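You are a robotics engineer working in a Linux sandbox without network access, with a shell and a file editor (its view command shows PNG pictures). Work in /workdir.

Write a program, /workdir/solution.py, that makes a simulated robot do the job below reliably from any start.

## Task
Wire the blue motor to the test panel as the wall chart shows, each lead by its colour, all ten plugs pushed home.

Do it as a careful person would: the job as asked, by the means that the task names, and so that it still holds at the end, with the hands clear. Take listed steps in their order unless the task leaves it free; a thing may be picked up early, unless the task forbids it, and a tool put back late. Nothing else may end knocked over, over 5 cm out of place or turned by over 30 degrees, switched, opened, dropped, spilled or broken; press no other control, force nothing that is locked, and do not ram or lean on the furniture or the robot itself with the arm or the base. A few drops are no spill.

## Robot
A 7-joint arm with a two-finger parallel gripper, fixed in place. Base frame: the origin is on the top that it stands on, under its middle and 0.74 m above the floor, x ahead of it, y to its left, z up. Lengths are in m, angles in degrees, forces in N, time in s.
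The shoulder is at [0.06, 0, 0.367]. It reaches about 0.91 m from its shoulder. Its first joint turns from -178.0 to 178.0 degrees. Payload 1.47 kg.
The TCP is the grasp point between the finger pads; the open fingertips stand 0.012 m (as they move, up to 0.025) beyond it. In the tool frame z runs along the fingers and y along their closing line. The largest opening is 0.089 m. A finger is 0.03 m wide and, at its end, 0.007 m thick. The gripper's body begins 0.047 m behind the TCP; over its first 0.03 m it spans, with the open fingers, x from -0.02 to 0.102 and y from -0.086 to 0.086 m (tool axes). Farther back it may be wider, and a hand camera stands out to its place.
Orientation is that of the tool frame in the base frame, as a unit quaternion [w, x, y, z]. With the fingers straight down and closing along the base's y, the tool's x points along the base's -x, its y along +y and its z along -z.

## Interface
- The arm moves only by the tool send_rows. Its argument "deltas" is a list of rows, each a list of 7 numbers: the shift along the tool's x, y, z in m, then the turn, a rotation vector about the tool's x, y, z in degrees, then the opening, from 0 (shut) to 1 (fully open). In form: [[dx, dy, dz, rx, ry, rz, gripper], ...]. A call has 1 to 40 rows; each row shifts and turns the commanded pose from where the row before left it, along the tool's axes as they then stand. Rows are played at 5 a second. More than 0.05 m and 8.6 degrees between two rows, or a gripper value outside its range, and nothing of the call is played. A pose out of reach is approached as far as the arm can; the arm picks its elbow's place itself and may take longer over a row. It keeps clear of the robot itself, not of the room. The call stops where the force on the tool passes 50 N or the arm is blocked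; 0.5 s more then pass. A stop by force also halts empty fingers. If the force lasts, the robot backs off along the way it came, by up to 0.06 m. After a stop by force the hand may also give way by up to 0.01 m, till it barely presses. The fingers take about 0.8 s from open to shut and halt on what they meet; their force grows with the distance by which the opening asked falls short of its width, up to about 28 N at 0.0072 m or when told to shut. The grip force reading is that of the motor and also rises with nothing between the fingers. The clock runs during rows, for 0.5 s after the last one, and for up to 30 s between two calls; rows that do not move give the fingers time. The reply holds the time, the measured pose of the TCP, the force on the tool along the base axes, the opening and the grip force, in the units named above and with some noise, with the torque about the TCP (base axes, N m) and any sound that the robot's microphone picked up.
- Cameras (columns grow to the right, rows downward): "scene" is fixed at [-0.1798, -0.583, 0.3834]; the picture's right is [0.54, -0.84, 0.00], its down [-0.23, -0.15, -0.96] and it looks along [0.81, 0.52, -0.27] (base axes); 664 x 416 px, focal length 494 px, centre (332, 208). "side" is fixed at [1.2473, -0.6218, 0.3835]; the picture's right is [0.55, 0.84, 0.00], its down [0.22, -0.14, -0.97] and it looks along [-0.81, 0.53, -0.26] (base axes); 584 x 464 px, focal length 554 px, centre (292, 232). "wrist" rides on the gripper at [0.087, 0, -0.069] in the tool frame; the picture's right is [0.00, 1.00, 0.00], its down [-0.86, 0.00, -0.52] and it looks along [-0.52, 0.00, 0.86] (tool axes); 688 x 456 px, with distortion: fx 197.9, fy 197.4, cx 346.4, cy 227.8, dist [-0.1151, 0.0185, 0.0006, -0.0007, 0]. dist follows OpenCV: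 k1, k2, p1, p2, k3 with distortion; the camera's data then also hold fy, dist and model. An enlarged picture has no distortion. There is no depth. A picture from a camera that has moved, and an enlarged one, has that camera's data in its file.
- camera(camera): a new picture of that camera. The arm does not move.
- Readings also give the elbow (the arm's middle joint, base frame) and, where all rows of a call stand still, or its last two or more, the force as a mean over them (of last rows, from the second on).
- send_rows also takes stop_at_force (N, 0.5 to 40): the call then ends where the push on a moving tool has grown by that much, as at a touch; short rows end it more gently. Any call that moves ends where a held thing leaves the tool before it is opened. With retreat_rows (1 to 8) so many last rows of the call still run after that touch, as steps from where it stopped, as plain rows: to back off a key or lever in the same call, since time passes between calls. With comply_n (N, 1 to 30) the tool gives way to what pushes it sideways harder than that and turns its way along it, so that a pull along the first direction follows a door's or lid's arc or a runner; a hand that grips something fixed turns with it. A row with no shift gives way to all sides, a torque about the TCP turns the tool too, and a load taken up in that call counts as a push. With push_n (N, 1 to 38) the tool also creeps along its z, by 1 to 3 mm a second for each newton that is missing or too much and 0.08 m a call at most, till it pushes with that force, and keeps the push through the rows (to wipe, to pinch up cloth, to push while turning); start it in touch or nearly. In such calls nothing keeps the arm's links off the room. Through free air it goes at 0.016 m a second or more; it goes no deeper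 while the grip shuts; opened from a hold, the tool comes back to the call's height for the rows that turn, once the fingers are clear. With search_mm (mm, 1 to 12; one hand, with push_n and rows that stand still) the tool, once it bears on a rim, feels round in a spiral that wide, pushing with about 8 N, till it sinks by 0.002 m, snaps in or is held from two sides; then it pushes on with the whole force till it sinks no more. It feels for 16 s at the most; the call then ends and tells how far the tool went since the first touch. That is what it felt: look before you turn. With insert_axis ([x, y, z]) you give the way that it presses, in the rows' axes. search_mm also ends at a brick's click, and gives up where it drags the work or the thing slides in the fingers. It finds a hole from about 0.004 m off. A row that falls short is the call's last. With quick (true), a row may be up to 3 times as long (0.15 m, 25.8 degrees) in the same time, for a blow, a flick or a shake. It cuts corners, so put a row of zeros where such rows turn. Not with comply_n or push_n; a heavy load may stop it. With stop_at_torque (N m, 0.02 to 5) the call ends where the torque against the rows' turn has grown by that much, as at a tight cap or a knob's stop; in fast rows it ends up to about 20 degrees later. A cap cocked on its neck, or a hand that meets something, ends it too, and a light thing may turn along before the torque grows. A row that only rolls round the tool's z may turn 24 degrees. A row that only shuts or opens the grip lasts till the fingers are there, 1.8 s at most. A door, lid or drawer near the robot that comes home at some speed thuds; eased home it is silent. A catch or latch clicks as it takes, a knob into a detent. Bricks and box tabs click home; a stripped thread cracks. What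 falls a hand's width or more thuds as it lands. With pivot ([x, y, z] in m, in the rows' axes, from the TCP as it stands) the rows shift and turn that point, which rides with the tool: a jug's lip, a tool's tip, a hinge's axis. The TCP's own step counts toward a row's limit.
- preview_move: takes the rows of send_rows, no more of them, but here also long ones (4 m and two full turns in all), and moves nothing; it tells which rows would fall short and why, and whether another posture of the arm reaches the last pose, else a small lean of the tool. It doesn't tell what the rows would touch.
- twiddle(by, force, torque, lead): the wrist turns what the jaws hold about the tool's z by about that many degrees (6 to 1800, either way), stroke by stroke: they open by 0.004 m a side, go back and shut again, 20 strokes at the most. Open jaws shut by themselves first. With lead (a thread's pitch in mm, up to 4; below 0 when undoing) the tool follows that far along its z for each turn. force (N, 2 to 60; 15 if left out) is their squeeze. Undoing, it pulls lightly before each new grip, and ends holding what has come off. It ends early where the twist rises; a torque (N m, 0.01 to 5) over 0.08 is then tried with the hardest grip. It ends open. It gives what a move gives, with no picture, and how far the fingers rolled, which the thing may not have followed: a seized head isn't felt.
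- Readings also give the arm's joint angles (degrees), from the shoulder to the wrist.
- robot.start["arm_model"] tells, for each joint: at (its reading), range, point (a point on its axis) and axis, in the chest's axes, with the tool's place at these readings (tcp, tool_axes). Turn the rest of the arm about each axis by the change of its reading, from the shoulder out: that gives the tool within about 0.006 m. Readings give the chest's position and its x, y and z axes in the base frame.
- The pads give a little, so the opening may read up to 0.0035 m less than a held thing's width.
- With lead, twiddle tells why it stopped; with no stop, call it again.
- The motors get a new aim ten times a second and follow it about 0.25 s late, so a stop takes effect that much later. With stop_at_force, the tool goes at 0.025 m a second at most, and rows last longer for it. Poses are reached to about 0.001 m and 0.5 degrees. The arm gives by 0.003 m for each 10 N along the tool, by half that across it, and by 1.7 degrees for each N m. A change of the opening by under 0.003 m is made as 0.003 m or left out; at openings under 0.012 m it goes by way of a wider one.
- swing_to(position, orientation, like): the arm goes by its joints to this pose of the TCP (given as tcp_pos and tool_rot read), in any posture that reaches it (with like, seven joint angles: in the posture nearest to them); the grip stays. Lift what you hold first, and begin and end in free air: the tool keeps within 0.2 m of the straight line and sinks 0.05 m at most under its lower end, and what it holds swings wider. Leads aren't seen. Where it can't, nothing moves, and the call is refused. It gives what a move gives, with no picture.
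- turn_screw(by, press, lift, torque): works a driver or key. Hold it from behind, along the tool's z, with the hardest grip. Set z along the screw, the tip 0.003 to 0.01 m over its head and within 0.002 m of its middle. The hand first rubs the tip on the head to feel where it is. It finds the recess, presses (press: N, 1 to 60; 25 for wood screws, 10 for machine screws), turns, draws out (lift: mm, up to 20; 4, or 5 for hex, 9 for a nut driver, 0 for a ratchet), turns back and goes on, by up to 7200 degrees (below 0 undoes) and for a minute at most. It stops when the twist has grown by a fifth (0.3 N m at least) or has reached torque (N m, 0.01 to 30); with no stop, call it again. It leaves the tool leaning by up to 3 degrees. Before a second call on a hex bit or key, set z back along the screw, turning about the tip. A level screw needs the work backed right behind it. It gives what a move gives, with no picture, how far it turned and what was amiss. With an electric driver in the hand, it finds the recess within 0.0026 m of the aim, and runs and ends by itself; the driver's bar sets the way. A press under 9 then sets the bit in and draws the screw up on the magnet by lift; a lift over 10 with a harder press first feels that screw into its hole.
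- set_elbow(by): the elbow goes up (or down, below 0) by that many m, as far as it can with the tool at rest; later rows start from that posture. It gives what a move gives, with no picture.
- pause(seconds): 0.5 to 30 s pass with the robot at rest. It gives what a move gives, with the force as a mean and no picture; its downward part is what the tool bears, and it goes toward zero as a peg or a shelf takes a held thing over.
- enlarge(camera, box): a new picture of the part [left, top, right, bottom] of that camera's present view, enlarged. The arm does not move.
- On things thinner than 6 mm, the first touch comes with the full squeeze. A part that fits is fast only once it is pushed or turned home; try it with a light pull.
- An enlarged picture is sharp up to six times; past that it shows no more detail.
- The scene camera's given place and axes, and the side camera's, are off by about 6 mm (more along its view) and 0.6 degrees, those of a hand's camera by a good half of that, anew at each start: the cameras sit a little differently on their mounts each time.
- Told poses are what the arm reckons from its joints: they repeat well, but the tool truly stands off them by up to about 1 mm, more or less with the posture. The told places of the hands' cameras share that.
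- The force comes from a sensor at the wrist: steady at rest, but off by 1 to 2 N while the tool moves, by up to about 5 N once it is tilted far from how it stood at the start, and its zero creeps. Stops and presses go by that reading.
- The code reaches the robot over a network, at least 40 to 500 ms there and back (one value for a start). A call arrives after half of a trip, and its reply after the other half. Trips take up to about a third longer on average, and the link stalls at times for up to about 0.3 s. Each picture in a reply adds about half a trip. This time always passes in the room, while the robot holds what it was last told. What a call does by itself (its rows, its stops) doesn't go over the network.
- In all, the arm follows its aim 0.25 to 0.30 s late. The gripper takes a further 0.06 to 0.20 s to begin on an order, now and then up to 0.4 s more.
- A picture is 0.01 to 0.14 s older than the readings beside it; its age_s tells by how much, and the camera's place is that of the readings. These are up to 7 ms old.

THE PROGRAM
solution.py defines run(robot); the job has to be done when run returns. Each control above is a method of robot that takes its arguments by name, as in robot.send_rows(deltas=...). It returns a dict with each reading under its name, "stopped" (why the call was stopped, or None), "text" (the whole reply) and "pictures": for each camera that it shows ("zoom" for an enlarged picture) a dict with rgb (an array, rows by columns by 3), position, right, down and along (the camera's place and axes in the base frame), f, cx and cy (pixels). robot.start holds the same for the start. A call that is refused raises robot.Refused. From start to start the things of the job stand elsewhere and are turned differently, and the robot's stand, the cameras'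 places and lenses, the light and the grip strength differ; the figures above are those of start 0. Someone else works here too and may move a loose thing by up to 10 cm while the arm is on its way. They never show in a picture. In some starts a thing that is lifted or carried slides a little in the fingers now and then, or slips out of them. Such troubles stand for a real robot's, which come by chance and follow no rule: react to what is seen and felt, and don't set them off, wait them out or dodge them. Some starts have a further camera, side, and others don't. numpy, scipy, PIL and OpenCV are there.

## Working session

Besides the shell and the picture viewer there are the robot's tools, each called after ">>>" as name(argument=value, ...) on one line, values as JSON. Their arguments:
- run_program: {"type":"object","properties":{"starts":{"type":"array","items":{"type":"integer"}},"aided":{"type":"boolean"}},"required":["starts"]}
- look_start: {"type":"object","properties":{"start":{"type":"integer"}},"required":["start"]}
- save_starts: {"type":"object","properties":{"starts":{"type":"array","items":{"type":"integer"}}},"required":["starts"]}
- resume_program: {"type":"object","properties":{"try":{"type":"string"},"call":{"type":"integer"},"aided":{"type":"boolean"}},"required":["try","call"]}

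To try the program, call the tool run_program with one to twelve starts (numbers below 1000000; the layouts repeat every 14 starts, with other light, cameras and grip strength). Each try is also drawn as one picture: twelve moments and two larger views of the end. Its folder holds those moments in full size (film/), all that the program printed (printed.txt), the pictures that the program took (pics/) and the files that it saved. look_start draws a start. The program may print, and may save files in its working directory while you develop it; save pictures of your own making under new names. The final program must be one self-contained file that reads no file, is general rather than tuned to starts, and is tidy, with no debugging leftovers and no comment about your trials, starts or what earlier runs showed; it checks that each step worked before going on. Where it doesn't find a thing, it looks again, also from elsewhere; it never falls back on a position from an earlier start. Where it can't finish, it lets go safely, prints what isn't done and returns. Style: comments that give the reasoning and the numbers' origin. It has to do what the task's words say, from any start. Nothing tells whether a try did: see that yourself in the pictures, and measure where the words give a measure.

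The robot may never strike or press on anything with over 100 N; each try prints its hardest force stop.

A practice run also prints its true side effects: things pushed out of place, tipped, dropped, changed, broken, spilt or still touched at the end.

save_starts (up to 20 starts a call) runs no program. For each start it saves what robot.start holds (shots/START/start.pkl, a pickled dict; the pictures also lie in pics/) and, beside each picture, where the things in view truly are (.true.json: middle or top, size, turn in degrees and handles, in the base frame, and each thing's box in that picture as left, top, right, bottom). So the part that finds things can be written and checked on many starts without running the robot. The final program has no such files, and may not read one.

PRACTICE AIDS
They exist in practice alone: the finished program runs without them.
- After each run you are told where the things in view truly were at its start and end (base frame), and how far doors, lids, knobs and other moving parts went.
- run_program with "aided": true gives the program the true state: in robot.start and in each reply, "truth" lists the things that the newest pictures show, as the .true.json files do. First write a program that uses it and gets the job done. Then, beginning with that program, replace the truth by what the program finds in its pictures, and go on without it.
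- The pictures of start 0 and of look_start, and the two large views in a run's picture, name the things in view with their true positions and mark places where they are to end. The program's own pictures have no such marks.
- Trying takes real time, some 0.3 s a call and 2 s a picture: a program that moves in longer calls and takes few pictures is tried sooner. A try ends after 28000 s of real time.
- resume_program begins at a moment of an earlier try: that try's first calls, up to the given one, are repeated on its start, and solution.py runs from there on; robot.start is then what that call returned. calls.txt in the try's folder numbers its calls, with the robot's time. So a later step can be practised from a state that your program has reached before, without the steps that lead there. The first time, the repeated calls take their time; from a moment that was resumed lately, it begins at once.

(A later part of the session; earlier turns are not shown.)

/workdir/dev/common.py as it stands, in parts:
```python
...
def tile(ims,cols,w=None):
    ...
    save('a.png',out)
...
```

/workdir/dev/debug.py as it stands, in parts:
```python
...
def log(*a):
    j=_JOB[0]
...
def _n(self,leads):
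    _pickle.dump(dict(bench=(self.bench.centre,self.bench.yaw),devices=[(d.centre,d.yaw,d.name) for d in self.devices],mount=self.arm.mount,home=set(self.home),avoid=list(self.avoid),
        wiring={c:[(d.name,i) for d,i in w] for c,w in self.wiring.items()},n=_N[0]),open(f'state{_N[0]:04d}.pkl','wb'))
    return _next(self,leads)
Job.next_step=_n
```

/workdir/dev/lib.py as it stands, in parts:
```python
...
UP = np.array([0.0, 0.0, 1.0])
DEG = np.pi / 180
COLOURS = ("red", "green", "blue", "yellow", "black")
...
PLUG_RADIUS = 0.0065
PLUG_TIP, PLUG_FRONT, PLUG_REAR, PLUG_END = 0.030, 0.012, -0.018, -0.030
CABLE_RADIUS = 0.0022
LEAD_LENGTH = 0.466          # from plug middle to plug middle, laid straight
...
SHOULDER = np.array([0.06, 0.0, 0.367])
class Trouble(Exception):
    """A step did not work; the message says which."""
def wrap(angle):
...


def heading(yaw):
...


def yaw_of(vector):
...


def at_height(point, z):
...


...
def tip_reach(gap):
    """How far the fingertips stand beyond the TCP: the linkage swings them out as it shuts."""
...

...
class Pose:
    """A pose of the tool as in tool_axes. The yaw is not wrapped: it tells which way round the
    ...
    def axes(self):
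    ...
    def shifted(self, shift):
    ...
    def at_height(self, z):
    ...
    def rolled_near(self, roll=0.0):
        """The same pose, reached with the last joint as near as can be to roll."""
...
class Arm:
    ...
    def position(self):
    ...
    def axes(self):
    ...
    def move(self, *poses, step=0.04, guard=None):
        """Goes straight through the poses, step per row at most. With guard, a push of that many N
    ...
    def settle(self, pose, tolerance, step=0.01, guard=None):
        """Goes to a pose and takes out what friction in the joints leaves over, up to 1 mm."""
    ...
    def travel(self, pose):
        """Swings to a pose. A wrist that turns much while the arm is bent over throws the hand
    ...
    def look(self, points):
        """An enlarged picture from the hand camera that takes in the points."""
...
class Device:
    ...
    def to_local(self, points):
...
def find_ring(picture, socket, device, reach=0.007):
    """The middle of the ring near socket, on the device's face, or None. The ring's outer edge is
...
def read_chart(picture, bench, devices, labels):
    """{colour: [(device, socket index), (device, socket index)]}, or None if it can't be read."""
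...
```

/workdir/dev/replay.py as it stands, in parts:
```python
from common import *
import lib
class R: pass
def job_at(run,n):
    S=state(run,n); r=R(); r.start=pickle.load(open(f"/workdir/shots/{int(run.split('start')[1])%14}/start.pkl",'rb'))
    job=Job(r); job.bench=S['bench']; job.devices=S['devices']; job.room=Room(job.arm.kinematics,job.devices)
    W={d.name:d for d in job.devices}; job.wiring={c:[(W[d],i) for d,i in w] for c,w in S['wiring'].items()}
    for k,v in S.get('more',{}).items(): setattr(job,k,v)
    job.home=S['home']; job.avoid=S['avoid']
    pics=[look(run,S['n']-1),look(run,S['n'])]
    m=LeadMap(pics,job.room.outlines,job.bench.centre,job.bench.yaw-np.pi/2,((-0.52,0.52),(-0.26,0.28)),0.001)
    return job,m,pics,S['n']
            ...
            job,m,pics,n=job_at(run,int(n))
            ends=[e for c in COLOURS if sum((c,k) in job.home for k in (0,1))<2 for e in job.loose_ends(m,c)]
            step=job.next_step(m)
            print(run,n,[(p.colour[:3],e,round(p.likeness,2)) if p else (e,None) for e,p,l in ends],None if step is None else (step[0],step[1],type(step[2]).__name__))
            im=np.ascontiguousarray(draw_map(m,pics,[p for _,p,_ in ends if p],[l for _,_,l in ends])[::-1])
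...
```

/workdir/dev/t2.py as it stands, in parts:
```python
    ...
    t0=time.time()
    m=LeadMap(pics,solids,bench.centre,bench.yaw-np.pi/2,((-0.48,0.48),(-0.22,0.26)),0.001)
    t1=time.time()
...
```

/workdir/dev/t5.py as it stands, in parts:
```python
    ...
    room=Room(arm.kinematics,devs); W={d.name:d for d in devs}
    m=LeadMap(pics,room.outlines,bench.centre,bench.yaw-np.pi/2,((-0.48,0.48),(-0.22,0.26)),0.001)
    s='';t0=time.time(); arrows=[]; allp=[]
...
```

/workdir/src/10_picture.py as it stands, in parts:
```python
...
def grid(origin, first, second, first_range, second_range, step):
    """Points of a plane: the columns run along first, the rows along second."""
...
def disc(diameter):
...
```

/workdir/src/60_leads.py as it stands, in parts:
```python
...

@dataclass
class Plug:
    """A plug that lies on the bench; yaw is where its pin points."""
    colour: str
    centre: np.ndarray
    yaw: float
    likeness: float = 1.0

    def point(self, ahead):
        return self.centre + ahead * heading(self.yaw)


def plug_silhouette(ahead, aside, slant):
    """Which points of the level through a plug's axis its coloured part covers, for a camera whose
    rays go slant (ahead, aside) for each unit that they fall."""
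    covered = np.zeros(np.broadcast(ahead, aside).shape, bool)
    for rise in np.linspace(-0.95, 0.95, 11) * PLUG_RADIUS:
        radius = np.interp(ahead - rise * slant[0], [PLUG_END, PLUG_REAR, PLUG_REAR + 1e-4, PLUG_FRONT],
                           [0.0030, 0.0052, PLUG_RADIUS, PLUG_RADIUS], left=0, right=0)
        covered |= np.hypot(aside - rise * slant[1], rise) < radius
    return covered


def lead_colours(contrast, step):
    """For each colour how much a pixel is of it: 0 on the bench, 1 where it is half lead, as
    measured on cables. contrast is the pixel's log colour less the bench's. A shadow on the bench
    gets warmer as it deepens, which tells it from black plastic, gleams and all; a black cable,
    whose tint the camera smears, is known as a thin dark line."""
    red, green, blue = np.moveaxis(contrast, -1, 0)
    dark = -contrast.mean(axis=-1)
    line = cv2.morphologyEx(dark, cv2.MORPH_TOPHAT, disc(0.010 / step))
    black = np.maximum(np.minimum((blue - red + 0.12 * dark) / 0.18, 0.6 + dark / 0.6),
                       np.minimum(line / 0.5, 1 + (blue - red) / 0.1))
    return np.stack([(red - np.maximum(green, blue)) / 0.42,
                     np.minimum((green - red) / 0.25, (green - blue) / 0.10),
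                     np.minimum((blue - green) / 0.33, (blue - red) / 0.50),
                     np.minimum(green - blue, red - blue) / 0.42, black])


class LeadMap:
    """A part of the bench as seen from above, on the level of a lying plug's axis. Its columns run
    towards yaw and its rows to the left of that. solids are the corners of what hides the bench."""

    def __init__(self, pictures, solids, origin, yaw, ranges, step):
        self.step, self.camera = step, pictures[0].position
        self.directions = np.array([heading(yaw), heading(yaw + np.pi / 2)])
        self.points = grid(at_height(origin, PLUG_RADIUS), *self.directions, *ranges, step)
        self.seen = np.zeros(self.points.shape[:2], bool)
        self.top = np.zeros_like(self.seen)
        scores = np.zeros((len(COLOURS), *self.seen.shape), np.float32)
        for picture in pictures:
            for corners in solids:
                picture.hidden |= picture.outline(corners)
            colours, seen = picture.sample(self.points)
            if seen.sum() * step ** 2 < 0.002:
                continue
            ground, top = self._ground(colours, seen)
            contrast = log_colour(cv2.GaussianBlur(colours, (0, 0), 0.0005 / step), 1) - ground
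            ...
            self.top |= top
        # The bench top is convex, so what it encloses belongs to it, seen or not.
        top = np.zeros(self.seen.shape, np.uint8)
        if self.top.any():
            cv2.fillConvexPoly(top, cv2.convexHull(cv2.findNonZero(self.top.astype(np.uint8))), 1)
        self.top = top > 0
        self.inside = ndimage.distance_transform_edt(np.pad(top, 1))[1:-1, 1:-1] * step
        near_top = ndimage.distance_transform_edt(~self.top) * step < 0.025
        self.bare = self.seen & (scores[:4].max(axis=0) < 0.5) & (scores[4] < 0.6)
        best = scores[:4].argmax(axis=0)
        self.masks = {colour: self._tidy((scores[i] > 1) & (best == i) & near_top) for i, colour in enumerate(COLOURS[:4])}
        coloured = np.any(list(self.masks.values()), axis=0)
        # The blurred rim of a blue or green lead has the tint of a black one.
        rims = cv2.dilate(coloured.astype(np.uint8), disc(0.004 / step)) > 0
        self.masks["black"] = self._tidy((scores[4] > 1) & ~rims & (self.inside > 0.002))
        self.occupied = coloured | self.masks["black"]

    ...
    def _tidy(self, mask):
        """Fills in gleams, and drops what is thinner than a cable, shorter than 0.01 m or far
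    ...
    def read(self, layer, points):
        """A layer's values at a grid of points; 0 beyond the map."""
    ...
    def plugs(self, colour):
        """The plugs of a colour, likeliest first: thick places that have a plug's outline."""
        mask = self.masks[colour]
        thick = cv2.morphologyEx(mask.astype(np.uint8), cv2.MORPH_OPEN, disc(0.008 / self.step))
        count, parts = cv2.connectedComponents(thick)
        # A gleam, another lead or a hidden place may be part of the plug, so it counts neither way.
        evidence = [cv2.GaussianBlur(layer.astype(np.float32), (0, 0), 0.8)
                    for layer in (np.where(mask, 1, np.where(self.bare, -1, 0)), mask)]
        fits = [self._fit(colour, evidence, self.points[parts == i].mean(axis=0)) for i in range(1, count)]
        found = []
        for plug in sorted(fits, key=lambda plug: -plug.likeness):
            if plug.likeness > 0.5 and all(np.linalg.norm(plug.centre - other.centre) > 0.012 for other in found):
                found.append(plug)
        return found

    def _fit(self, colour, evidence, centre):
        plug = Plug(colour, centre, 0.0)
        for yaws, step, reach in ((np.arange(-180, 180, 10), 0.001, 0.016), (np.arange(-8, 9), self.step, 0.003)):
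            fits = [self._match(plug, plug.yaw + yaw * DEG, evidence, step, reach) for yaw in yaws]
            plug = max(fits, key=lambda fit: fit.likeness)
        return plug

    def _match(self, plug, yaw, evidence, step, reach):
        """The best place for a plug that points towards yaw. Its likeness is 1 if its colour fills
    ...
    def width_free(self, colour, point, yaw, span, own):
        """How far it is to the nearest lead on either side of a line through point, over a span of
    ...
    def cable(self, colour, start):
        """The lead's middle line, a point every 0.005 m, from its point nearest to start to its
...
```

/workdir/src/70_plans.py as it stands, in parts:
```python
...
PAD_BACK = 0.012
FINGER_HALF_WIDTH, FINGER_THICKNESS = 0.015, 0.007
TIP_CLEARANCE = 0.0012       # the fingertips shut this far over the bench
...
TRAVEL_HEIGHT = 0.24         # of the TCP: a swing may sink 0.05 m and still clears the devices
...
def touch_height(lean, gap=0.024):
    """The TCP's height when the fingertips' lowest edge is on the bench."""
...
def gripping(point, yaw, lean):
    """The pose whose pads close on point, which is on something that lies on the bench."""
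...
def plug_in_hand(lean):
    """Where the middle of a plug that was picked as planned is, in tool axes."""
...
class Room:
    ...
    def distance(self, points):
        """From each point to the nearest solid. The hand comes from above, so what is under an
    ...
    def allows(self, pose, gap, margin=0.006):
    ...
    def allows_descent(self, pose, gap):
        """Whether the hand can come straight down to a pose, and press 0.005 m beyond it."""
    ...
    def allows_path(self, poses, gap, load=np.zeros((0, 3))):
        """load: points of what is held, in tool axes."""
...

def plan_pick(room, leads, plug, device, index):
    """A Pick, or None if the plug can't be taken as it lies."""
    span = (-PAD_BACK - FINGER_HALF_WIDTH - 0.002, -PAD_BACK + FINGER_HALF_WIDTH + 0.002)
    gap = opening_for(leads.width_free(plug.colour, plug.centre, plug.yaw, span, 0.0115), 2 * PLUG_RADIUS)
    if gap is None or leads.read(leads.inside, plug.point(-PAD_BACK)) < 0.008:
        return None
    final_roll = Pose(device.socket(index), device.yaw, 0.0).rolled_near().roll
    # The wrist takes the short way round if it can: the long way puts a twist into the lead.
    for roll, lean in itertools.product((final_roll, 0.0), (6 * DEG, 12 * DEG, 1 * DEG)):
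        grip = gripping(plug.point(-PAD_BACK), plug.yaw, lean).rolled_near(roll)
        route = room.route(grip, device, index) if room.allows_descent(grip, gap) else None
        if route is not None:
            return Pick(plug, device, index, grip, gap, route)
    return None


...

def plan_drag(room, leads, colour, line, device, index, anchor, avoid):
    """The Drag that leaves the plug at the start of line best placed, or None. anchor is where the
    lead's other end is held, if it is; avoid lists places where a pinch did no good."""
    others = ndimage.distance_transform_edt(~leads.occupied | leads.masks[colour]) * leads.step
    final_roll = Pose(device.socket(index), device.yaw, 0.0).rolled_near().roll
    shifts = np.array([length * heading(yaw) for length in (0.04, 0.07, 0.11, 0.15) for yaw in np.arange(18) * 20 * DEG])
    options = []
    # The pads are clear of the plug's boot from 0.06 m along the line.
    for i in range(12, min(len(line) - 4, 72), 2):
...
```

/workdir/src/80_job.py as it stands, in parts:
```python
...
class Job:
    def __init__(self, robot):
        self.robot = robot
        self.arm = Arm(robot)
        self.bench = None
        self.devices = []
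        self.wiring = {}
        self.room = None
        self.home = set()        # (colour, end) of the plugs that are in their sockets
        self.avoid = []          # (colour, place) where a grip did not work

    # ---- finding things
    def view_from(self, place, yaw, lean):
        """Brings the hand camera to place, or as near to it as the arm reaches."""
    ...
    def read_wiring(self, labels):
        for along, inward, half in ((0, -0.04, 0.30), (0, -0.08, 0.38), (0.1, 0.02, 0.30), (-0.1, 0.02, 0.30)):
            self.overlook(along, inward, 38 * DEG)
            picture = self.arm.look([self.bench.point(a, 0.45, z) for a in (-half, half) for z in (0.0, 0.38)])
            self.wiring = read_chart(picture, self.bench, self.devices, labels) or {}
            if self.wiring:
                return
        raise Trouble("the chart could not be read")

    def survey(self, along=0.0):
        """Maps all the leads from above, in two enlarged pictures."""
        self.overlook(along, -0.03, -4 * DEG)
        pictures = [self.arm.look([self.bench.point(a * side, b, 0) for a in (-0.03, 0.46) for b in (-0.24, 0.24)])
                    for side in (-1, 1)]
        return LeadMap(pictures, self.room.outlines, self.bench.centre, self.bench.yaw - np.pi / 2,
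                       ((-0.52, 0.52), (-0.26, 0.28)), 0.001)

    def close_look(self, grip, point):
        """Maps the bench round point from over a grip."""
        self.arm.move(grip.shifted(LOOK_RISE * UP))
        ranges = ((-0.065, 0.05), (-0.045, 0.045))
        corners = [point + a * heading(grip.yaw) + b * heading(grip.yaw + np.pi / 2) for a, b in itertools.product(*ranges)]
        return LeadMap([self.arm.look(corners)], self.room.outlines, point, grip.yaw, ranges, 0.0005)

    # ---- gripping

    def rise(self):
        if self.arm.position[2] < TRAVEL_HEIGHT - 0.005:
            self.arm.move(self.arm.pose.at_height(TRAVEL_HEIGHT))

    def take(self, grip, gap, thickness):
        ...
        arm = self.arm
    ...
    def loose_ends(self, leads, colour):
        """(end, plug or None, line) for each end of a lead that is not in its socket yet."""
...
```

View /workdir/v/a.png

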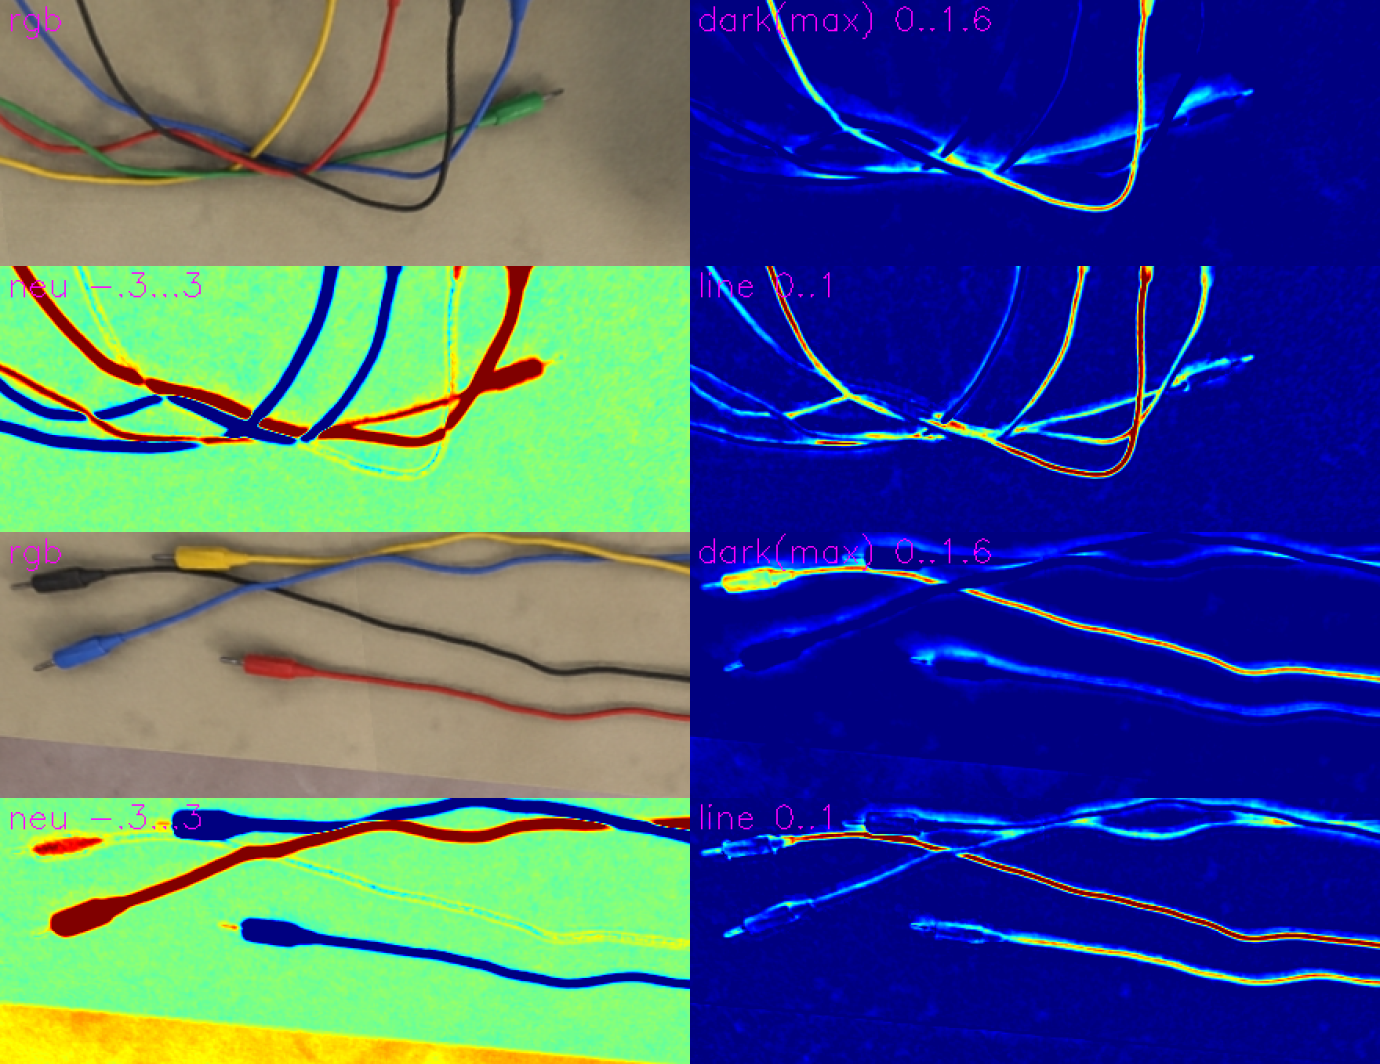

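```bash
cd /workdir; python3 - <<'E'
s=open('src/60_leads.py').read()
a=s.index('def lead_colours'); b=s.index('class LeadMap')
s=s[:a]+'''def lead_colours(contrast, step):
    """How much each pixel is red, green, blue, yellow, dark grey and part of a thin black line: 0
    on the bench, 1 where it is half lead, as measured on the leads. contrast is the pixel's log
    colour less the bench's. A shadow gets warmer as it deepens, which tells it from a black plug,
    gleams and all; the black cable's tint is smeared by the camera, but no shadow is as dark and thin."""
    red, green, blue = np.moveaxis(contrast, -1, 0)
    dark = -contrast.max(axis=-1)
    line = cv2.morphologyEx(dark, cv2.MORPH_TOPHAT, disc(0.010 / step))
    return np.stack([(red - np.maximum(green, blue)) / 0.42,
                     np.minimum((green - red) / 0.25, (green - blue) / 0.10),
                     np.minimum((blue - green) / 0.33, (blue - red) / 0.50),
                     np.minimum(green - blue, red - blue) / 0.42,
                     np.minimum((blue - red + 0.13 * dark) / 0.18, 0.8 + dark / 0.6),
                     np.minimum(dark / 0.7, line / 0.45)])


'''+s[b:]
s=s.replace('scores = np.zeros((len(COLOURS), *self.seen.shape), np.float32)','scores = np.zeros((6, *self.seen.shape), np.float32)')
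s=s.replace('''        self.masks["black"] = self._tidy((scores[4] > 1) & ~rims & (self.inside > 0.002))''','''        black = ((scores[4] > 1) & ~rims) | ((scores[5] > 1) & ~coloured)
        self.masks["black"] = self._tidy(black & (self.inside > 0.002))''')
s=s.replace('''(scores[4] < 0.6)''','''(scores[4:].max(axis=0) < 0.7)''')
s=s.replace('''on the level of a lying plug's axis. Its columns run
    towards yaw''','''on the level of origin. Its columns run
    towards yaw''')
s=s.replace('grid(at_height(origin, PLUG_RADIUS), *self.directions','grid(origin, *self.directions')
open('src/60_leads.py','w').write(s)

s=open('src/70_plans.py').read()
a=s.index('@dataclass\nclass Drag')
s=s[:a]+'''@dataclass
class Drag:
    """How a plug gets to a better place: its lead is pinched where it is so thick, and shifted."""
    colour: str
    pinch: Pose
    thickness: float
    gap: float
    shift: np.ndarray
    cost: float


def trailing(line, shifts):
    """Where the middle of the plug at the start of a line ends up, and its pin's direction, when
    the line's end is moved by each of the shifts. The cable is stiff over about 0.05 m, so it
    is taken as a chain of such links, each drawn after the one before."""
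    joints = line[np.linspace(len(line) - 1, 2, max(int(round(len(line) / 10)), 1) + 1).astype(int)]
    links = np.linalg.norm(np.diff(joints, axis=0), axis=1)
    chain = np.repeat(joints[None], len(shifts), axis=0)
    for _ in range(12):
        chain[:, :2] += shifts[:, None] / 12
        for i in range(2, len(joints)):
            link = chain[:, i] - chain[:, i - 1]
            chain[:, i] = chain[:, i - 1] + link * links[i - 1] / np.linalg.norm(link, axis=1, keepdims=True)
    return chain[:, -1], (chain[:, -1] - chain[:, -2]) / links[-1]


def width_for_fingers(leads, colour, point, yaw, thickness):
    """The opening with which the fingers come down between a lead, which runs through point towards
    yaw, and its neighbours, with 0.002 to 0.0055 m to spare on the inside. None if there is none."""
    span = (-FINGER_HALF_WIDTH - 0.002, FINGER_HALF_WIDTH + 0.002)
    free = leads.width_free(colour, point, yaw, span, thickness / 2 + 0.005)
    half = min(free - FINGER_THICKNESS - 0.001, thickness / 2 + 0.0055)
    return 2 * half if half >= thickness / 2 + 0.002 else None


def plan_drag(room, leads, end, avoid):
    """The Drag that leaves a loose end best placed, or None. avoid lists the places of former grips."""
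    line, plug = end.line, end.plug
    others = ndimage.distance_transform_edt(~leads.occupied | leads.masks[end.colour]) * leads.step
    shifts = np.array([length * heading(yaw) for length in (0.04, 0.07, 0.11, 0.15) for yaw in np.arange(18) * 20 * DEG])
    # Places for the pads, by their distance behind the plug's middle. A bent cable takes 0.007 m.
    places = [(0.005 * i - PLUG_FRONT, line[i], yaw_of(line[i - 3] - line[i + 3]), 0.007)
              for i in range(12, min(len(line) - 4, 72), 2)]
    if plug is not None:
        places += [(back, plug.point(-back), plug.yaw, 2 * PLUG_RADIUS) for back in np.arange(-0.018, 0.04, 0.01)]
    options = []
    for back, point, yaw, thickness in places:
        gap = width_for_fingers(leads, end.colour, point, yaw, thickness)
        slack = LEAD_LENGTH + PLUG_END - back
        # Over its first 0.1 m, a cable that comes from a socket is in the air.
        if gap is None or (end.anchor is not None and slack < 0.12):
            continue
        pinches = [gripping(point, yaw + flip, 0.0).rolled_near() for flip in (0.0, np.pi)]
        pinches = [pose for pose in sorted(pinches, key=lambda pose: abs(pose.roll)) if room.allows_descent(pose, gap)]
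        if not pinches:
            continue
        if back < 0.04:
            centres, pins = plug.centre + shifts, np.tile(heading(yaw), (len(shifts), 1))
        else:
            centres, pins = trailing(line[:int(round((back + PLUG_FRONT) / 0.005)) + 1], shifts)
        pads = centres - PAD_BACK * pins
        radius = np.linalg.norm((centres - SHOULDER)[:, :2], axis=1)
        bearing = np.arctan2(*(centres - SHOULDER)[:, 1::-1].T)
        roll = end.roll + wrap(bearing - np.arctan2(pins[:, 1], pins[:, 0]) + np.pi - end.roll)
        near_leads = np.min([leads.read(others, pads + ahead * pins) for ahead in (-0.015, 0, 0.015, 0.035)], axis=0)
        # Each shortfall from an easy pick is counted in m; the last terms are the forecast's doubt.
        costs = (3 * np.maximum(0.030 - near_leads, 0) + 2 * np.maximum(0.085 - room.distance(pads), 0)
                 + 3 * np.maximum(0.05 - leads.read(leads.inside, centres), 0)
                 + np.maximum(radius - 0.66, 0) + np.maximum(0.24 - radius, 0)
                 + 0.1 * np.clip(np.abs(roll) - 165 * DEG, 0, 0.5)
                 + 0.08 * np.linalg.norm(shifts, axis=1) + 0.05 * abs(back)
                 + 0.04 * sum(np.linalg.norm((point - place)[:2]) < 0.025 for place in avoid))
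        # A cable can be pulled, but pushed only close to the plug.
        usable = (shifts @ heading(yaw) < 0.3 * np.linalg.norm(shifts, axis=1)) | (back < 0.07)
        usable &= leads.read(leads.inside, point + shifts) > 0.03
        if end.anchor is not None:
            reach = np.linalg.norm(point + shifts - end.anchor, axis=1)
            usable &= reach < max(slack - 0.04, np.linalg.norm(point - end.anchor) - 0.005)
        options += [Drag(end.colour, pinch, thickness, gap, shift, cost) for pinch in pinches
                    for shift, cost in zip(shifts[usable], costs[usable])]
    for drag in sorted(options, key=lambda drag: drag.cost)[:300]:
        goal = drag.pinch.shifted(drag.shift)
        if room.allows_descent(goal, drag.gap) and room.allows_path([drag.pinch, goal], drag.gap):
            return drag
    return None


'''
a=s.index('@dataclass\nclass Pick'); b=s.index('@dataclass\nclass Drag')
s=s[:a]+'''@dataclass
class End:
    """One end of a lead and the socket that it belongs in. While it is loose, plug and line tell
    what is seen of it, and anchor is where the other end's cable leaves its plug, if that is home."""
    colour: str
    device: Device
    index: int
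    home: bool = False
    plug: Plug = None
    line: np.ndarray = None
    anchor: np.ndarray = None

    @property
    def socket(self):
        return self.device.socket(self.index)

    @property
    def roll(self):
        return Pose(self.socket, self.device.yaw, 0.0).rolled_near().roll

    def __str__(self):
        return f"the {self.colour} plug at the {self.device.name}"


@dataclass
class Pick:
    """How a plug gets to its socket: the grip, the opening to come down with, and the way."""
    plug: Plug
    grip: Pose
    gap: float
    route: list


def plan_pick(room, leads, plug, end):
    """A Pick, or None if the plug can't be taken as it lies."""
    gap = width_for_fingers(leads, plug.colour, plug.point(-PAD_BACK), plug.yaw, 2 * PLUG_RADIUS)
    if gap is None or leads.read(leads.inside, plug.point(-PAD_BACK)) < 0.008:
        return None
    # The wrist takes the short way round if it can: the long way puts a twist into the lead.
    for roll, lean in itertools.product((end.roll, 0.0), (6 * DEG, 12 * DEG, 1 * DEG)):
        grip = gripping(plug.point(-PAD_BACK), plug.yaw, lean).rolled_near(roll)
        route = room.route(grip, end.device, end.index) if room.allows_descent(grip, gap) else None
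        if route is not None:
            return Pick(plug, grip, gap, route)
    return None


'''+s[b:]
# put width_for_fingers before its first use
a=s.index('def width_for_fingers'); b=s.index('def plan_drag'); f=s[a:b]; s=s[:a]+s[b:]
s=s.replace('def plan_pick(',f+'def plan_pick(')
open('src/70_plans.py','w').write(s)

s=open('src/80_job.py').read()
s=s.replace('''        self.wiring = {}
        self.room = None
        self.home = set()        # (colour, end) of the plugs that are in their sockets
        self.avoid = []          # (colour, place) where a grip did not work
''','''        self.room = None
        self.ends = []
        self.gripped_at = {colour: [] for colour in COLOURS}
''')
s=s.replace('''            self.wiring = read_chart(picture, self.bench, self.devices, labels) or {}
            if self.wiring:
                return
''','''            wiring = read_chart(picture, self.bench, self.devices, labels)
            if wiring is not None:
                self.ends = [End(colour, *socket) for colour, sockets in wiring.items() for socket in sockets]
                return
''')
s=s.replace('self.room.outlines, self.bench.centre, self.bench.yaw - np.pi / 2,','self.room.outlines, self.bench.point(0, 0, PLUG_RADIUS), self.bench.yaw - np.pi / 2,')
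s=s.replace('for b in (-0.24, 0.24)])','for b in (-0.21, 0.22)])')
a=s.index('    # ---- gripping')
s=s[:a]+'''    def inspect(self, device):
        """Looks straight down along a device's face. Returns how far each plug that is in one of
        its sockets stands proud, by socket index, and takes note of which are home."""
        self.rise()
        self.view_from(at_height(device.centre - 0.012 * device.inward, 0.30), device.yaw, 0.0)
        ranges = ((-0.085, 0.01), (-0.095, 0.095))
        picture = self.arm.look([device.centre + a * device.inward + b * device.along for a, b in itertools.product(*ranges)])
        leads = LeadMap([picture], self.room.outlines, device.centre, device.yaw, ranges, 0.0005)
        proud = {}
        for end in self.ends:
            if end.device is device:
                gap = leads.proudness(end.colour, end.socket, device.yaw)
                if gap is not None:
                    proud[end.index] = gap
                end.home = gap is not None and gap < 0.002
        log("inspect", device.name, {i: round(g * 1000, 1) for i, g in sorted(proud.items())})
        return proud

    # ---- gripping

    def rise(self):
        if self.arm.position[2] < TRAVEL_HEIGHT - 0.005:
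            self.arm.move(self.arm.pose.at_height(TRAVEL_HEIGHT))

    def take(self, grip, gap, thinnest, thickest):
        """Comes down until the fingertips touch the bench, backs off a little and shuts. Returns
        how much higher than planned the grip is."""
        arm = self.arm
        if abs(arm.asked_gap - gap) > 0.001:
            arm.grip(gap)
        arm.move(grip.shifted(0.025 * UP))
        level = touch_height(grip.lean, gap)
        # The arm reckons its height to 0.001 m, so this is short of the bench but not of a cable.
        if not arm.move(grip.at_height(level + 0.002), guard=4):
            raise Trouble("the fingers came down on something")
        arm.move(grip.at_height(level - 0.002))
        touched = arm.position[2]
        log("touch", round(touched - level, 4), arm.force)
        if touched > level + 0.002:
            raise Trouble("the fingers came down on something")
        arm.move(grip.at_height(touched + TIP_CLEARANCE + 0.0003))
        arm.grip(0.0)
        if not thinnest < arm.gap < thickest:
            raise Trouble(f"the fingers shut at {arm.gap:.4f} m")
        return arm.position[2] - touched - TIP_CLEARANCE

    def let_go(self, gap=0.021):
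        self.arm.grip(gap)
        self.arm.move(self.arm.pose.shifted(0.025 * UP), guard=8)
        self.rise()

    def drag(self, drag):
        """Pinches a lead, moves it and lays it down again."""
        arm = self.arm
        arm.grip(drag.gap)
        arm.travel(drag.pinch.at_height(TRAVEL_HEIGHT))
        point = at_height(drag.pinch.position, PLUG_RADIUS)
        leads = self.close_look(drag.pinch, point)
        # The camera looks along the lead, so its place to the side is true whatever its height.
        offsets = (leads.points[leads.masks[drag.colour]] - point) @ leads.directions.T
        aside = offsets[(np.abs(offsets[:, 0]) < FINGER_HALF_WIDTH) & (np.abs(offsets[:, 1]) < 0.016), 1]
        if len(aside) * leads.step ** 2 < 0.015 * 2 * CABLE_RADIUS:
            raise Trouble(f"the {drag.colour} lead is not where it was")
        shift = np.median(aside) * leads.directions[1]
        pinch, gap = drag.pinch.shifted(shift), width_for_fingers(leads, drag.colour, point + shift, drag.pinch.yaw, drag.thickness)
        if gap is None or not self.room.allows(pinch, gap, 0.003):
            raise Trouble(f"there is no room to pinch the {drag.colour} lead")
        self.take(pinch, gap, 0.0008, drag.thickness + 0.001)
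        # It is lifted over the plugs that lie about; a snag ends the move.
        lifted = arm.pose.shifted(0.016 * UP)
        arm.move(lifted, lifted.shifted(drag.shift), guard=6)
        arm.move(arm.pose.at_height(pinch.position[2] + 0.004), guard=4)
        self.let_go(drag.thickness + 0.009)

    def pick(self, end, pick):
        """Looks at the plug from close by, and takes it. Returns the plan as it then stands."""
        arm = self.arm
        arm.grip(pick.gap)
        arm.travel(pick.grip.at_height(TRAVEL_HEIGHT))
        for _ in range(3):
            leads = self.close_look(pick.grip, pick.plug.centre)
            plugs = [plug for plug in leads.plugs(end.colour) if abs(wrap(plug.yaw - pick.plug.yaw)) < 1.0]
            if not plugs:
                raise Trouble(f"the {end.colour} plug is not where it was")
            before, pick = pick, plan_pick(self.room, leads, plugs[0], end)
            if pick is None or abs(pick.grip.yaw - before.grip.yaw) > 1.0:
                raise Trouble(f"the {end.colour} plug can't be taken as it lies")
            if np.linalg.norm(pick.plug.centre - before.plug.centre) < 0.012:
                break
        self.higher = self.take(pick.grip, pick.gap, 0.0110, 0.0148)
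        log("picked roll", round(pick.grip.roll / DEG), "lean", round(pick.grip.lean / DEG), "gap", arm.gap, "higher", round(self.higher, 4))
        return pick

    def look_at_hand(self, lean):
        arm = self.arm
        centre = arm.position + arm.axes @ plug_in_hand(lean)
        ahead = heading(arm.pose.yaw)
        return arm.look([centre + a * ahead + b * arm.axes[:, 1] for a in (-0.045, 0.065) for b in (-0.02, 0.02)])

    def insert(self, end, pick):
        arm, device = self.arm, end.device
        lean = pick.grip.lean
        held = plug_in_hand(lean) - self.higher * UP @ pick.grip.axes
        self.look_at_hand(lean)
        if not arm.move(*pick.route, guard=8):
            raise Trouble(f"the {end.colour} lead was held back on its way")
        if arm.gap < 0.011:
            raise Trouble(f"the {end.colour} plug slipped out of the fingers")
        self.look_at_hand(lean)
        last = pick.route[-1]

        def with_tip_at(depth, aim):
            """The pose that has the pin's tip so deep in a hole at aim."""
            return Pose(aim + (depth - PLUG_TIP) * device.inward - last.axes @ held, last.yaw, lean)

        aim = end.socket
        ready = with_tip_at(-0.012, aim)
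        if not arm.move(ready.at_height(last.position[2]), ready, guard=8):
            raise Trouble("something is in the way before the socket")
        picture = self.look_at_hand(lean)
        ring = find_ring(picture, end.socket, device)
        log("ring", None if ring is None else np.round(device.to_local(ring) - device.to_local(end.socket), 4), arm.force)
        if ring is not None:
            aim = aim + ((ring - aim) @ device.along) * device.along + 0.5 * (ring - aim)[2] * UP
        arm.settle(with_tip_at(-0.004, aim), 0.0005, guard=6)
        offset = arm.pose.position - with_tip_at(-0.004, aim).position
        aim = aim + offset - (offset @ device.inward) * device.inward

        def depth():
            return float((arm.position - with_tip_at(0, aim).position) @ device.inward)

        zero = arm.force
        arm.move(with_tip_at(0.010, aim), step=0.002, guard=9)
        log("in", round(depth(), 4), np.round((arm.force - zero) @ np.array([device.along, device.inward, UP]).T, 1), arm.heard)
        if depth() < 0.004:
            self.look_at_hand(lean)
            raise Trouble("the pin missed the hole")
        snapped = "snap" in arm.heard or self.push(device, zero, 0.023 - depth())
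        self.look_at_hand(lean)
        self.let_go()
        return snapped

    def push(self, device, zero, room):
        """Pushes towards a face, harder by about 5 N a step, until the plug snaps home, the force is
        more than any plug takes, or the hand has gone room. Ends slack. Returns whether it snapped."""
        arm, start = self.arm, self.arm.position
        trace = []
        for _ in range(24):
            arm.move(arm.pose.shifted(0.0025 * device.inward), step=0.00125)
            force, gone = (zero - arm.force) @ device.inward, (arm.position - start) @ device.inward
            trace.append(f"{gone * 1000:.1f}:{force:.0f}")
            snapped = "snap" in arm.heard
            if snapped or force > 40 or gone > room:
                break
        log("push", snapped, " ".join(trace))
        arm.move(arm.pose.shifted(((arm.position - arm.pose.position) @ device.inward) * device.inward))
        return snapped

    def press_home(self, end, proud):
        """Takes a plug that stands proud by its boot. The fingers then push on the body's shoulder,
        which carries more than friction on its sides does."""
        arm, device = self.arm, end.device
        back = PLUG_FRONT - PLUG_REAR + proud + 0.002 + FINGER_HALF_WIDTH
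        grip = Pose(end.socket - back * device.inward + (tip_reach(0.01) - 0.008) * UP, device.yaw, 0.0).rolled_near()
        if not self.room.allows_descent(grip, 0.02):
            raise Trouble(f"there is no room to press {end} home")
        arm.grip(0.02)
        arm.travel(grip.at_height(TRAVEL_HEIGHT))
        arm.move(grip.shifted(0.025 * UP))
        if not arm.settle(grip, 0.0007, guard=5):
            raise Trouble(f"something is in the way over {end}")
        arm.grip(0.0)
        log("boot", arm.gap)
        if arm.gap > 0.006:
            self.push(device, arm.force, proud + 0.012)
        self.let_go(0.02)

    # ---- choosing what to do

    def find_ends(self, leads, colour):
        """Notes what the map shows of a lead's loose ends, and returns those."""
        both = [end for end in self.ends if end.colour == colour]
        loose, fast = [end for end in both if not end.home], [end for end in both if end.home]
        if not loose:
            return []
        plugs = [plug for plug in leads.plugs(colour)
                 if not any(self.is_in_socket(plug, leads.camera, end) for end in fast)][:len(loose)]
        lines = [leads.cable(colour, plug.point(PLUG_FRONT)) for plug in plugs]
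        # An end whose plug is not seen is where the cable is seen to run out.
        if len(lines) < len(loose):
            line = lines[0] if lines else leads.cable(colour, both[0 if both[0].home else 1].socket)
            lines += [None, None] if line is None else [line[::-1], line]
        found = list(zip(plugs + [None, None], lines))[:len(loose)]
        # The ends go to the devices as they lie, so that the lead is not crossed over itself.
        tips = [plug.centre if plug else line[0] if line is not None else self.bench.centre for plug, line in found]
        if len(loose) == 2 and (tips[0] - tips[1]) @ (loose[0].socket - loose[1].socket) < 0:
            found.reverse()
        for end, (end.plug, end.line) in zip(loose, found):
            end.anchor = fast[0].socket + (PLUG_END - PLUG_FRONT) * fast[0].device.inward if fast else None
        return loose

    @staticmethod
    def is_in_socket(plug, camera, end):
        """Whether a plug on the map is really the one in a socket, seen against the bench."""
        raised = camera + (plug.centre - camera) * (camera[2] - end.socket[2]) / (camera[2] - plug.centre[2])
        return np.linalg.norm(raised - end.socket + PLUG_FRONT * end.device.inward) < 0.025

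    def next_step(self, leads):
        """The best thing to do next as (End, Pick or Drag), or None. A lead that is begun is
        finished first; then comes the one nearest to the devices, before cables hang over it."""
        steps = []
        for colour in COLOURS:
            ends = self.find_ends(leads, colour)
            lines = [end.line for end in ends if end.line is not None]
            rank = -1.0 if len(ends) == 1 else float(np.percentile(self.room.distance(lines[0]), 25)) if lines else 0.0
            for end in ends:
                tries = 0
                if end.plug is not None:
                    tries = sum(np.linalg.norm((end.plug.centre - place)[:2]) < 0.008 for place in self.gripped_at[colour])
                    pick = plan_pick(self.room, leads, end.plug, end)
                    if pick is not None:
                        # Of two ends the nearer goes first, which draws the other into reach.
                        steps.append((rank + 0.2 * tries + 0.01 * np.linalg.norm(end.plug.centre - SHOULDER), end, pick))
                        if not tries:
                            continue
                drag = None if end.line is None else plan_drag(self.room, leads, end, self.gripped_at[colour])
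                if drag is not None:
                    steps.append((rank + 0.02 + drag.cost, end, drag))
        return min(steps, key=lambda step: step[0])[1:] if steps else None

    def recover(self):
        """Lays down whatever is held, away from the faces, and goes up."""
        arm = self.arm
        if arm.asked_gap == 0 and arm.gap > 0.0008 and arm.position[2] > 0.04:
            for _ in range(4):
                if self.room.distance(at_height(arm.position, 0.01)) < 0.11:
                    arm.move(arm.pose.shifted(-0.03 * heading(arm.pose.yaw)), guard=8)
            arm.move(arm.pose.at_height(touch_height(arm.pose.lean) + 0.004), guard=4)
        self.let_go(max(arm.asked_gap, 0.021))

    def secure(self, device):
        """Checks a device's plugs, and presses home those that stand proud."""
        proud = self.inspect(device)
        for _ in range(3):
            unseated = [end for end in self.ends if end.device is device and end.index in proud and not end.home]
            if not unseated:
                return
            for end in unseated:
                self.press_home(end, proud[end.index])
            proud = self.inspect(device)

    def wire(self):
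        for _ in range(40):
            if all(end.home for end in self.ends):
                for device in self.devices:
                    self.secure(device)
                break
            step = self.next_step(self.survey())
            if step is None:
                raise Trouble("no plug can be got at")
            end, plan = step
            log(end, type(plan).__name__)
            try:
                if isinstance(plan, Drag):
                    self.gripped_at[end.colour].append(plan.pinch.position)
                    self.drag(plan)
                else:
                    self.gripped_at[end.colour].append(plan.plug.centre)
                    end.home = self.insert(end, self.pick(end, plan))
                    if not end.home:
                        self.secure(end.device)
            except Trouble as trouble:
                log("TROUBLE", trouble)
                self.recover()


'''
open('src/80_job.py','w').write(s)

s=open('src/60_leads.py').read()
s=s.replace('''        # A gleam, another lead or a hidden place may be part of the plug, so it counts neither way.
        evidence = [cv2.GaussianBlur(layer.astype(np.float32), (0, 0), 0.8)
                    for layer in (np.where(mask, 1, np.where(self.bare, -1, 0)), mask)]
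''','''        evidence = self._evidence(colour)
''')
s=s.replace('''    def _fit(self''','''    def proudness(self, colour, socket, yaw):
        """How far the plug in a socket stands off the face, or None if none is in it."""
        evidence = self._evidence(colour)
        fits = [self._match(Plug(colour, socket - (PLUG_FRONT + gap) * heading(yaw), yaw), yaw, evidence, self.step, 0.003)
                for gap in (0.0, 0.006, 0.012)]
        plug = max(fits, key=lambda fit: fit.likeness)
        log("   ", colour, round(plug.likeness, 2), np.round((plug.point(PLUG_FRONT) - socket) @ self.directions.T * 1000, 1))
        return float((socket - plug.point(PLUG_FRONT)) @ heading(yaw)) if plug.likeness > 0.45 else None

    def _evidence(self, colour):
        """What speaks for a plug's inside and against its outside. A gleam, another lead or a
        hidden place may be part of the plug, so it counts neither way."""
        mask = self.masks[colour]
        return [cv2.GaussianBlur(layer.astype(np.float32), (0, 0), 0.8)
                for layer in (np.where(mask, 1, np.where(self.bare, -1, 0)), mask)]

    def _fit(self''')
open('src/60_leads.py','w').write(s)

s=open('dev/debug.py').read()
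a=s.index('    _pickle.dump(dict(bench'); b=s.index('    return _next')
s=s[:a]+'''    _pickle.dump(dict(bench=(self.bench.centre,self.bench.yaw),devices=[(d.centre,d.yaw,d.name) for d in self.devices],mount=self.arm.mount,
        ends=[(e.colour,e.device.name,e.index,e.home) for e in self.ends],gripped_at=self.gripped_at,n=_N[0]),open(f'state{_N[0]:04d}.pkl','wb'))
'''+s[b:]
open('dev/debug.py','w').write(s)
s=open('dev/replay.py').read()
a=s.index('    W={d.name'); b=s.index('    pics=[look')
s=s[:a]+'''    W={d.name:d for d in job.devices}
    if 'ends' in S: job.ends=[End(c,W[d],i,h) for c,d,i,h in S['ends']]; job.gripped_at=S['gripped_at']
    else: job.ends=[End(c,W[d],i,(c,k) in S['home']) for c,w in S['wiring'].items() for k,(d,i) in enumerate(w)]
'''+s[b:]
s=s.replace('job.room.outlines,job.bench.centre,','job.room.outlines,job.bench.point(0,0,PLUG_RADIUS),')
s=s.replace("ends=[e for c in COLOURS if sum((c,k) in job.home for k in (0,1))<2 for e in job.loose_ends(m,c)]","ends=[(e.device.name[0],e.plug,e.line) for c in COLOURS for e in job.find_ends(m,c)]")
s=s.replace("(step[0],step[1],type(step[2]).__name__))","(str(step[0]),type(step[1]).__name__))").replace('step[2]','step[1]')
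s=s.replace('import lib\n','import lib\nlib.log=lambda *a: None\n')
open('dev/replay.py','w').write(s)
E
dev/build.sh dev/debug.py; python3 dev/replay.py 2 690 010_start1:700,507 010_start3:31,313; sed -i 's/room.outlines,bench.centre,/room.outlines,bench.point(0,0,.0065),/; s/solids,bench.centre,/solids,bench.point(0,0,.0065),/' dev/t2.py dev/t5.py; cp v/a.png v/b.png; python3 dev/t2.py
```

```text
010_start1 662 [('gre', 'm', 0.69)] ('the green plug at the motor', 'Drag')
010_start1 507 [('p', None), ('gre', 'm', 0.86)] ('the green plug at the panel', 'Drag')
010_start3 31 [('red', 'p', 0.86), ('red', 'm', 0.8), ('gre', 'p', 0.83), ('gre', 'm', 0.83), ('blu', 'p', 0.85), ('blu', 'm', 0.86), ('yel', 'p', 0.79), ('yel', 'm', 0.85), ('bla', 'p', 0.68), ('bla', 'm', 0.69)] ('the green plug at the panel', 'Drag')
010_start3 313 [('red', 'p', 0.86), ('red', 'm', 0.79), ('gre', 'p', 0.84), ('gre', 'm', 0.83), ('blu', 'p', 0.86), ('blu', 'm', 0.84), ('bla', 'p', 0.7), ('bla', 'm', 0.66)] ('the green plug at the panel', 'Drag')
1 0.28 0.65  red:0.85/1.6,0.84/1.9 L495 gre:0.85/3.2,0.84/1.6 L495 blu:0.87/5.4,0.86/1.4 L495 yel:0.86/3.6,0.84/1.4 L495 bla:0.80/3.8,0.73/1.9 L495
14 0.26 0.65  red:0.85/2.1,0.84/2.3 L495 gre:0.85/0.3,0.84/4.7 L495 blu:0.86/2.9,0.85/1.4 L495 yel:0.85/1.2,0.85/3.5 L495 bla:0.80/1.7,0.79/2.3 L495
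2 0.28 0.67  red:0.86/0.6,0.85/1.3 L490 gre:0.86/1.6,0.85/2.8 L495 blu:0.85/0.9,0.83/2.2 L490 yel:0.85/1.6,0.84/1.2 L495 bla:0.79/2.3,0.76/0.7 L495
3 0.26 0.63  red:0.85/0.4,0.76/2.4 L490 gre:0.83/3.4,0.83/0.3 L495 blu:0.85/1.9,0.85/1.2 L495 yel:0.86/2.7,0.81/1.2 L490 bla:0.77/1.7,0.74/1.9 L495
5 0.26 0.64  red:0.83/1.8,0.66/2.5 L495 gre:0.85/0.3,0.84/2.5 L495 blu:0.87/0.4,0.86/2.6 L490 yel:0.85/0.3,0.85/2.9 L495 bla:0.76/1.8,0.74/0.3 L490
6 0.27 0.65  red:0.85/0.9,0.74/1.3 L490 gre:0.85/1.3,0.84/3.3 L495 blu:0.87/1.2,0.83/2.9 L495 yel:0.86/0.6,0.83/1.4 L495 bla:0.77/1.0,0.73/0.7 L490
7 0.27 0.66  red:0.85/3.4,0.85/1.3 L495 gre:0.86/2.2,0.85/1.1 L495 blu:0.87/1.5,0.86/1.5 L495 yel:0.85/0.9,0.84/2.4 L495 bla:0.77/3.1,0.76/0.8 L495
```

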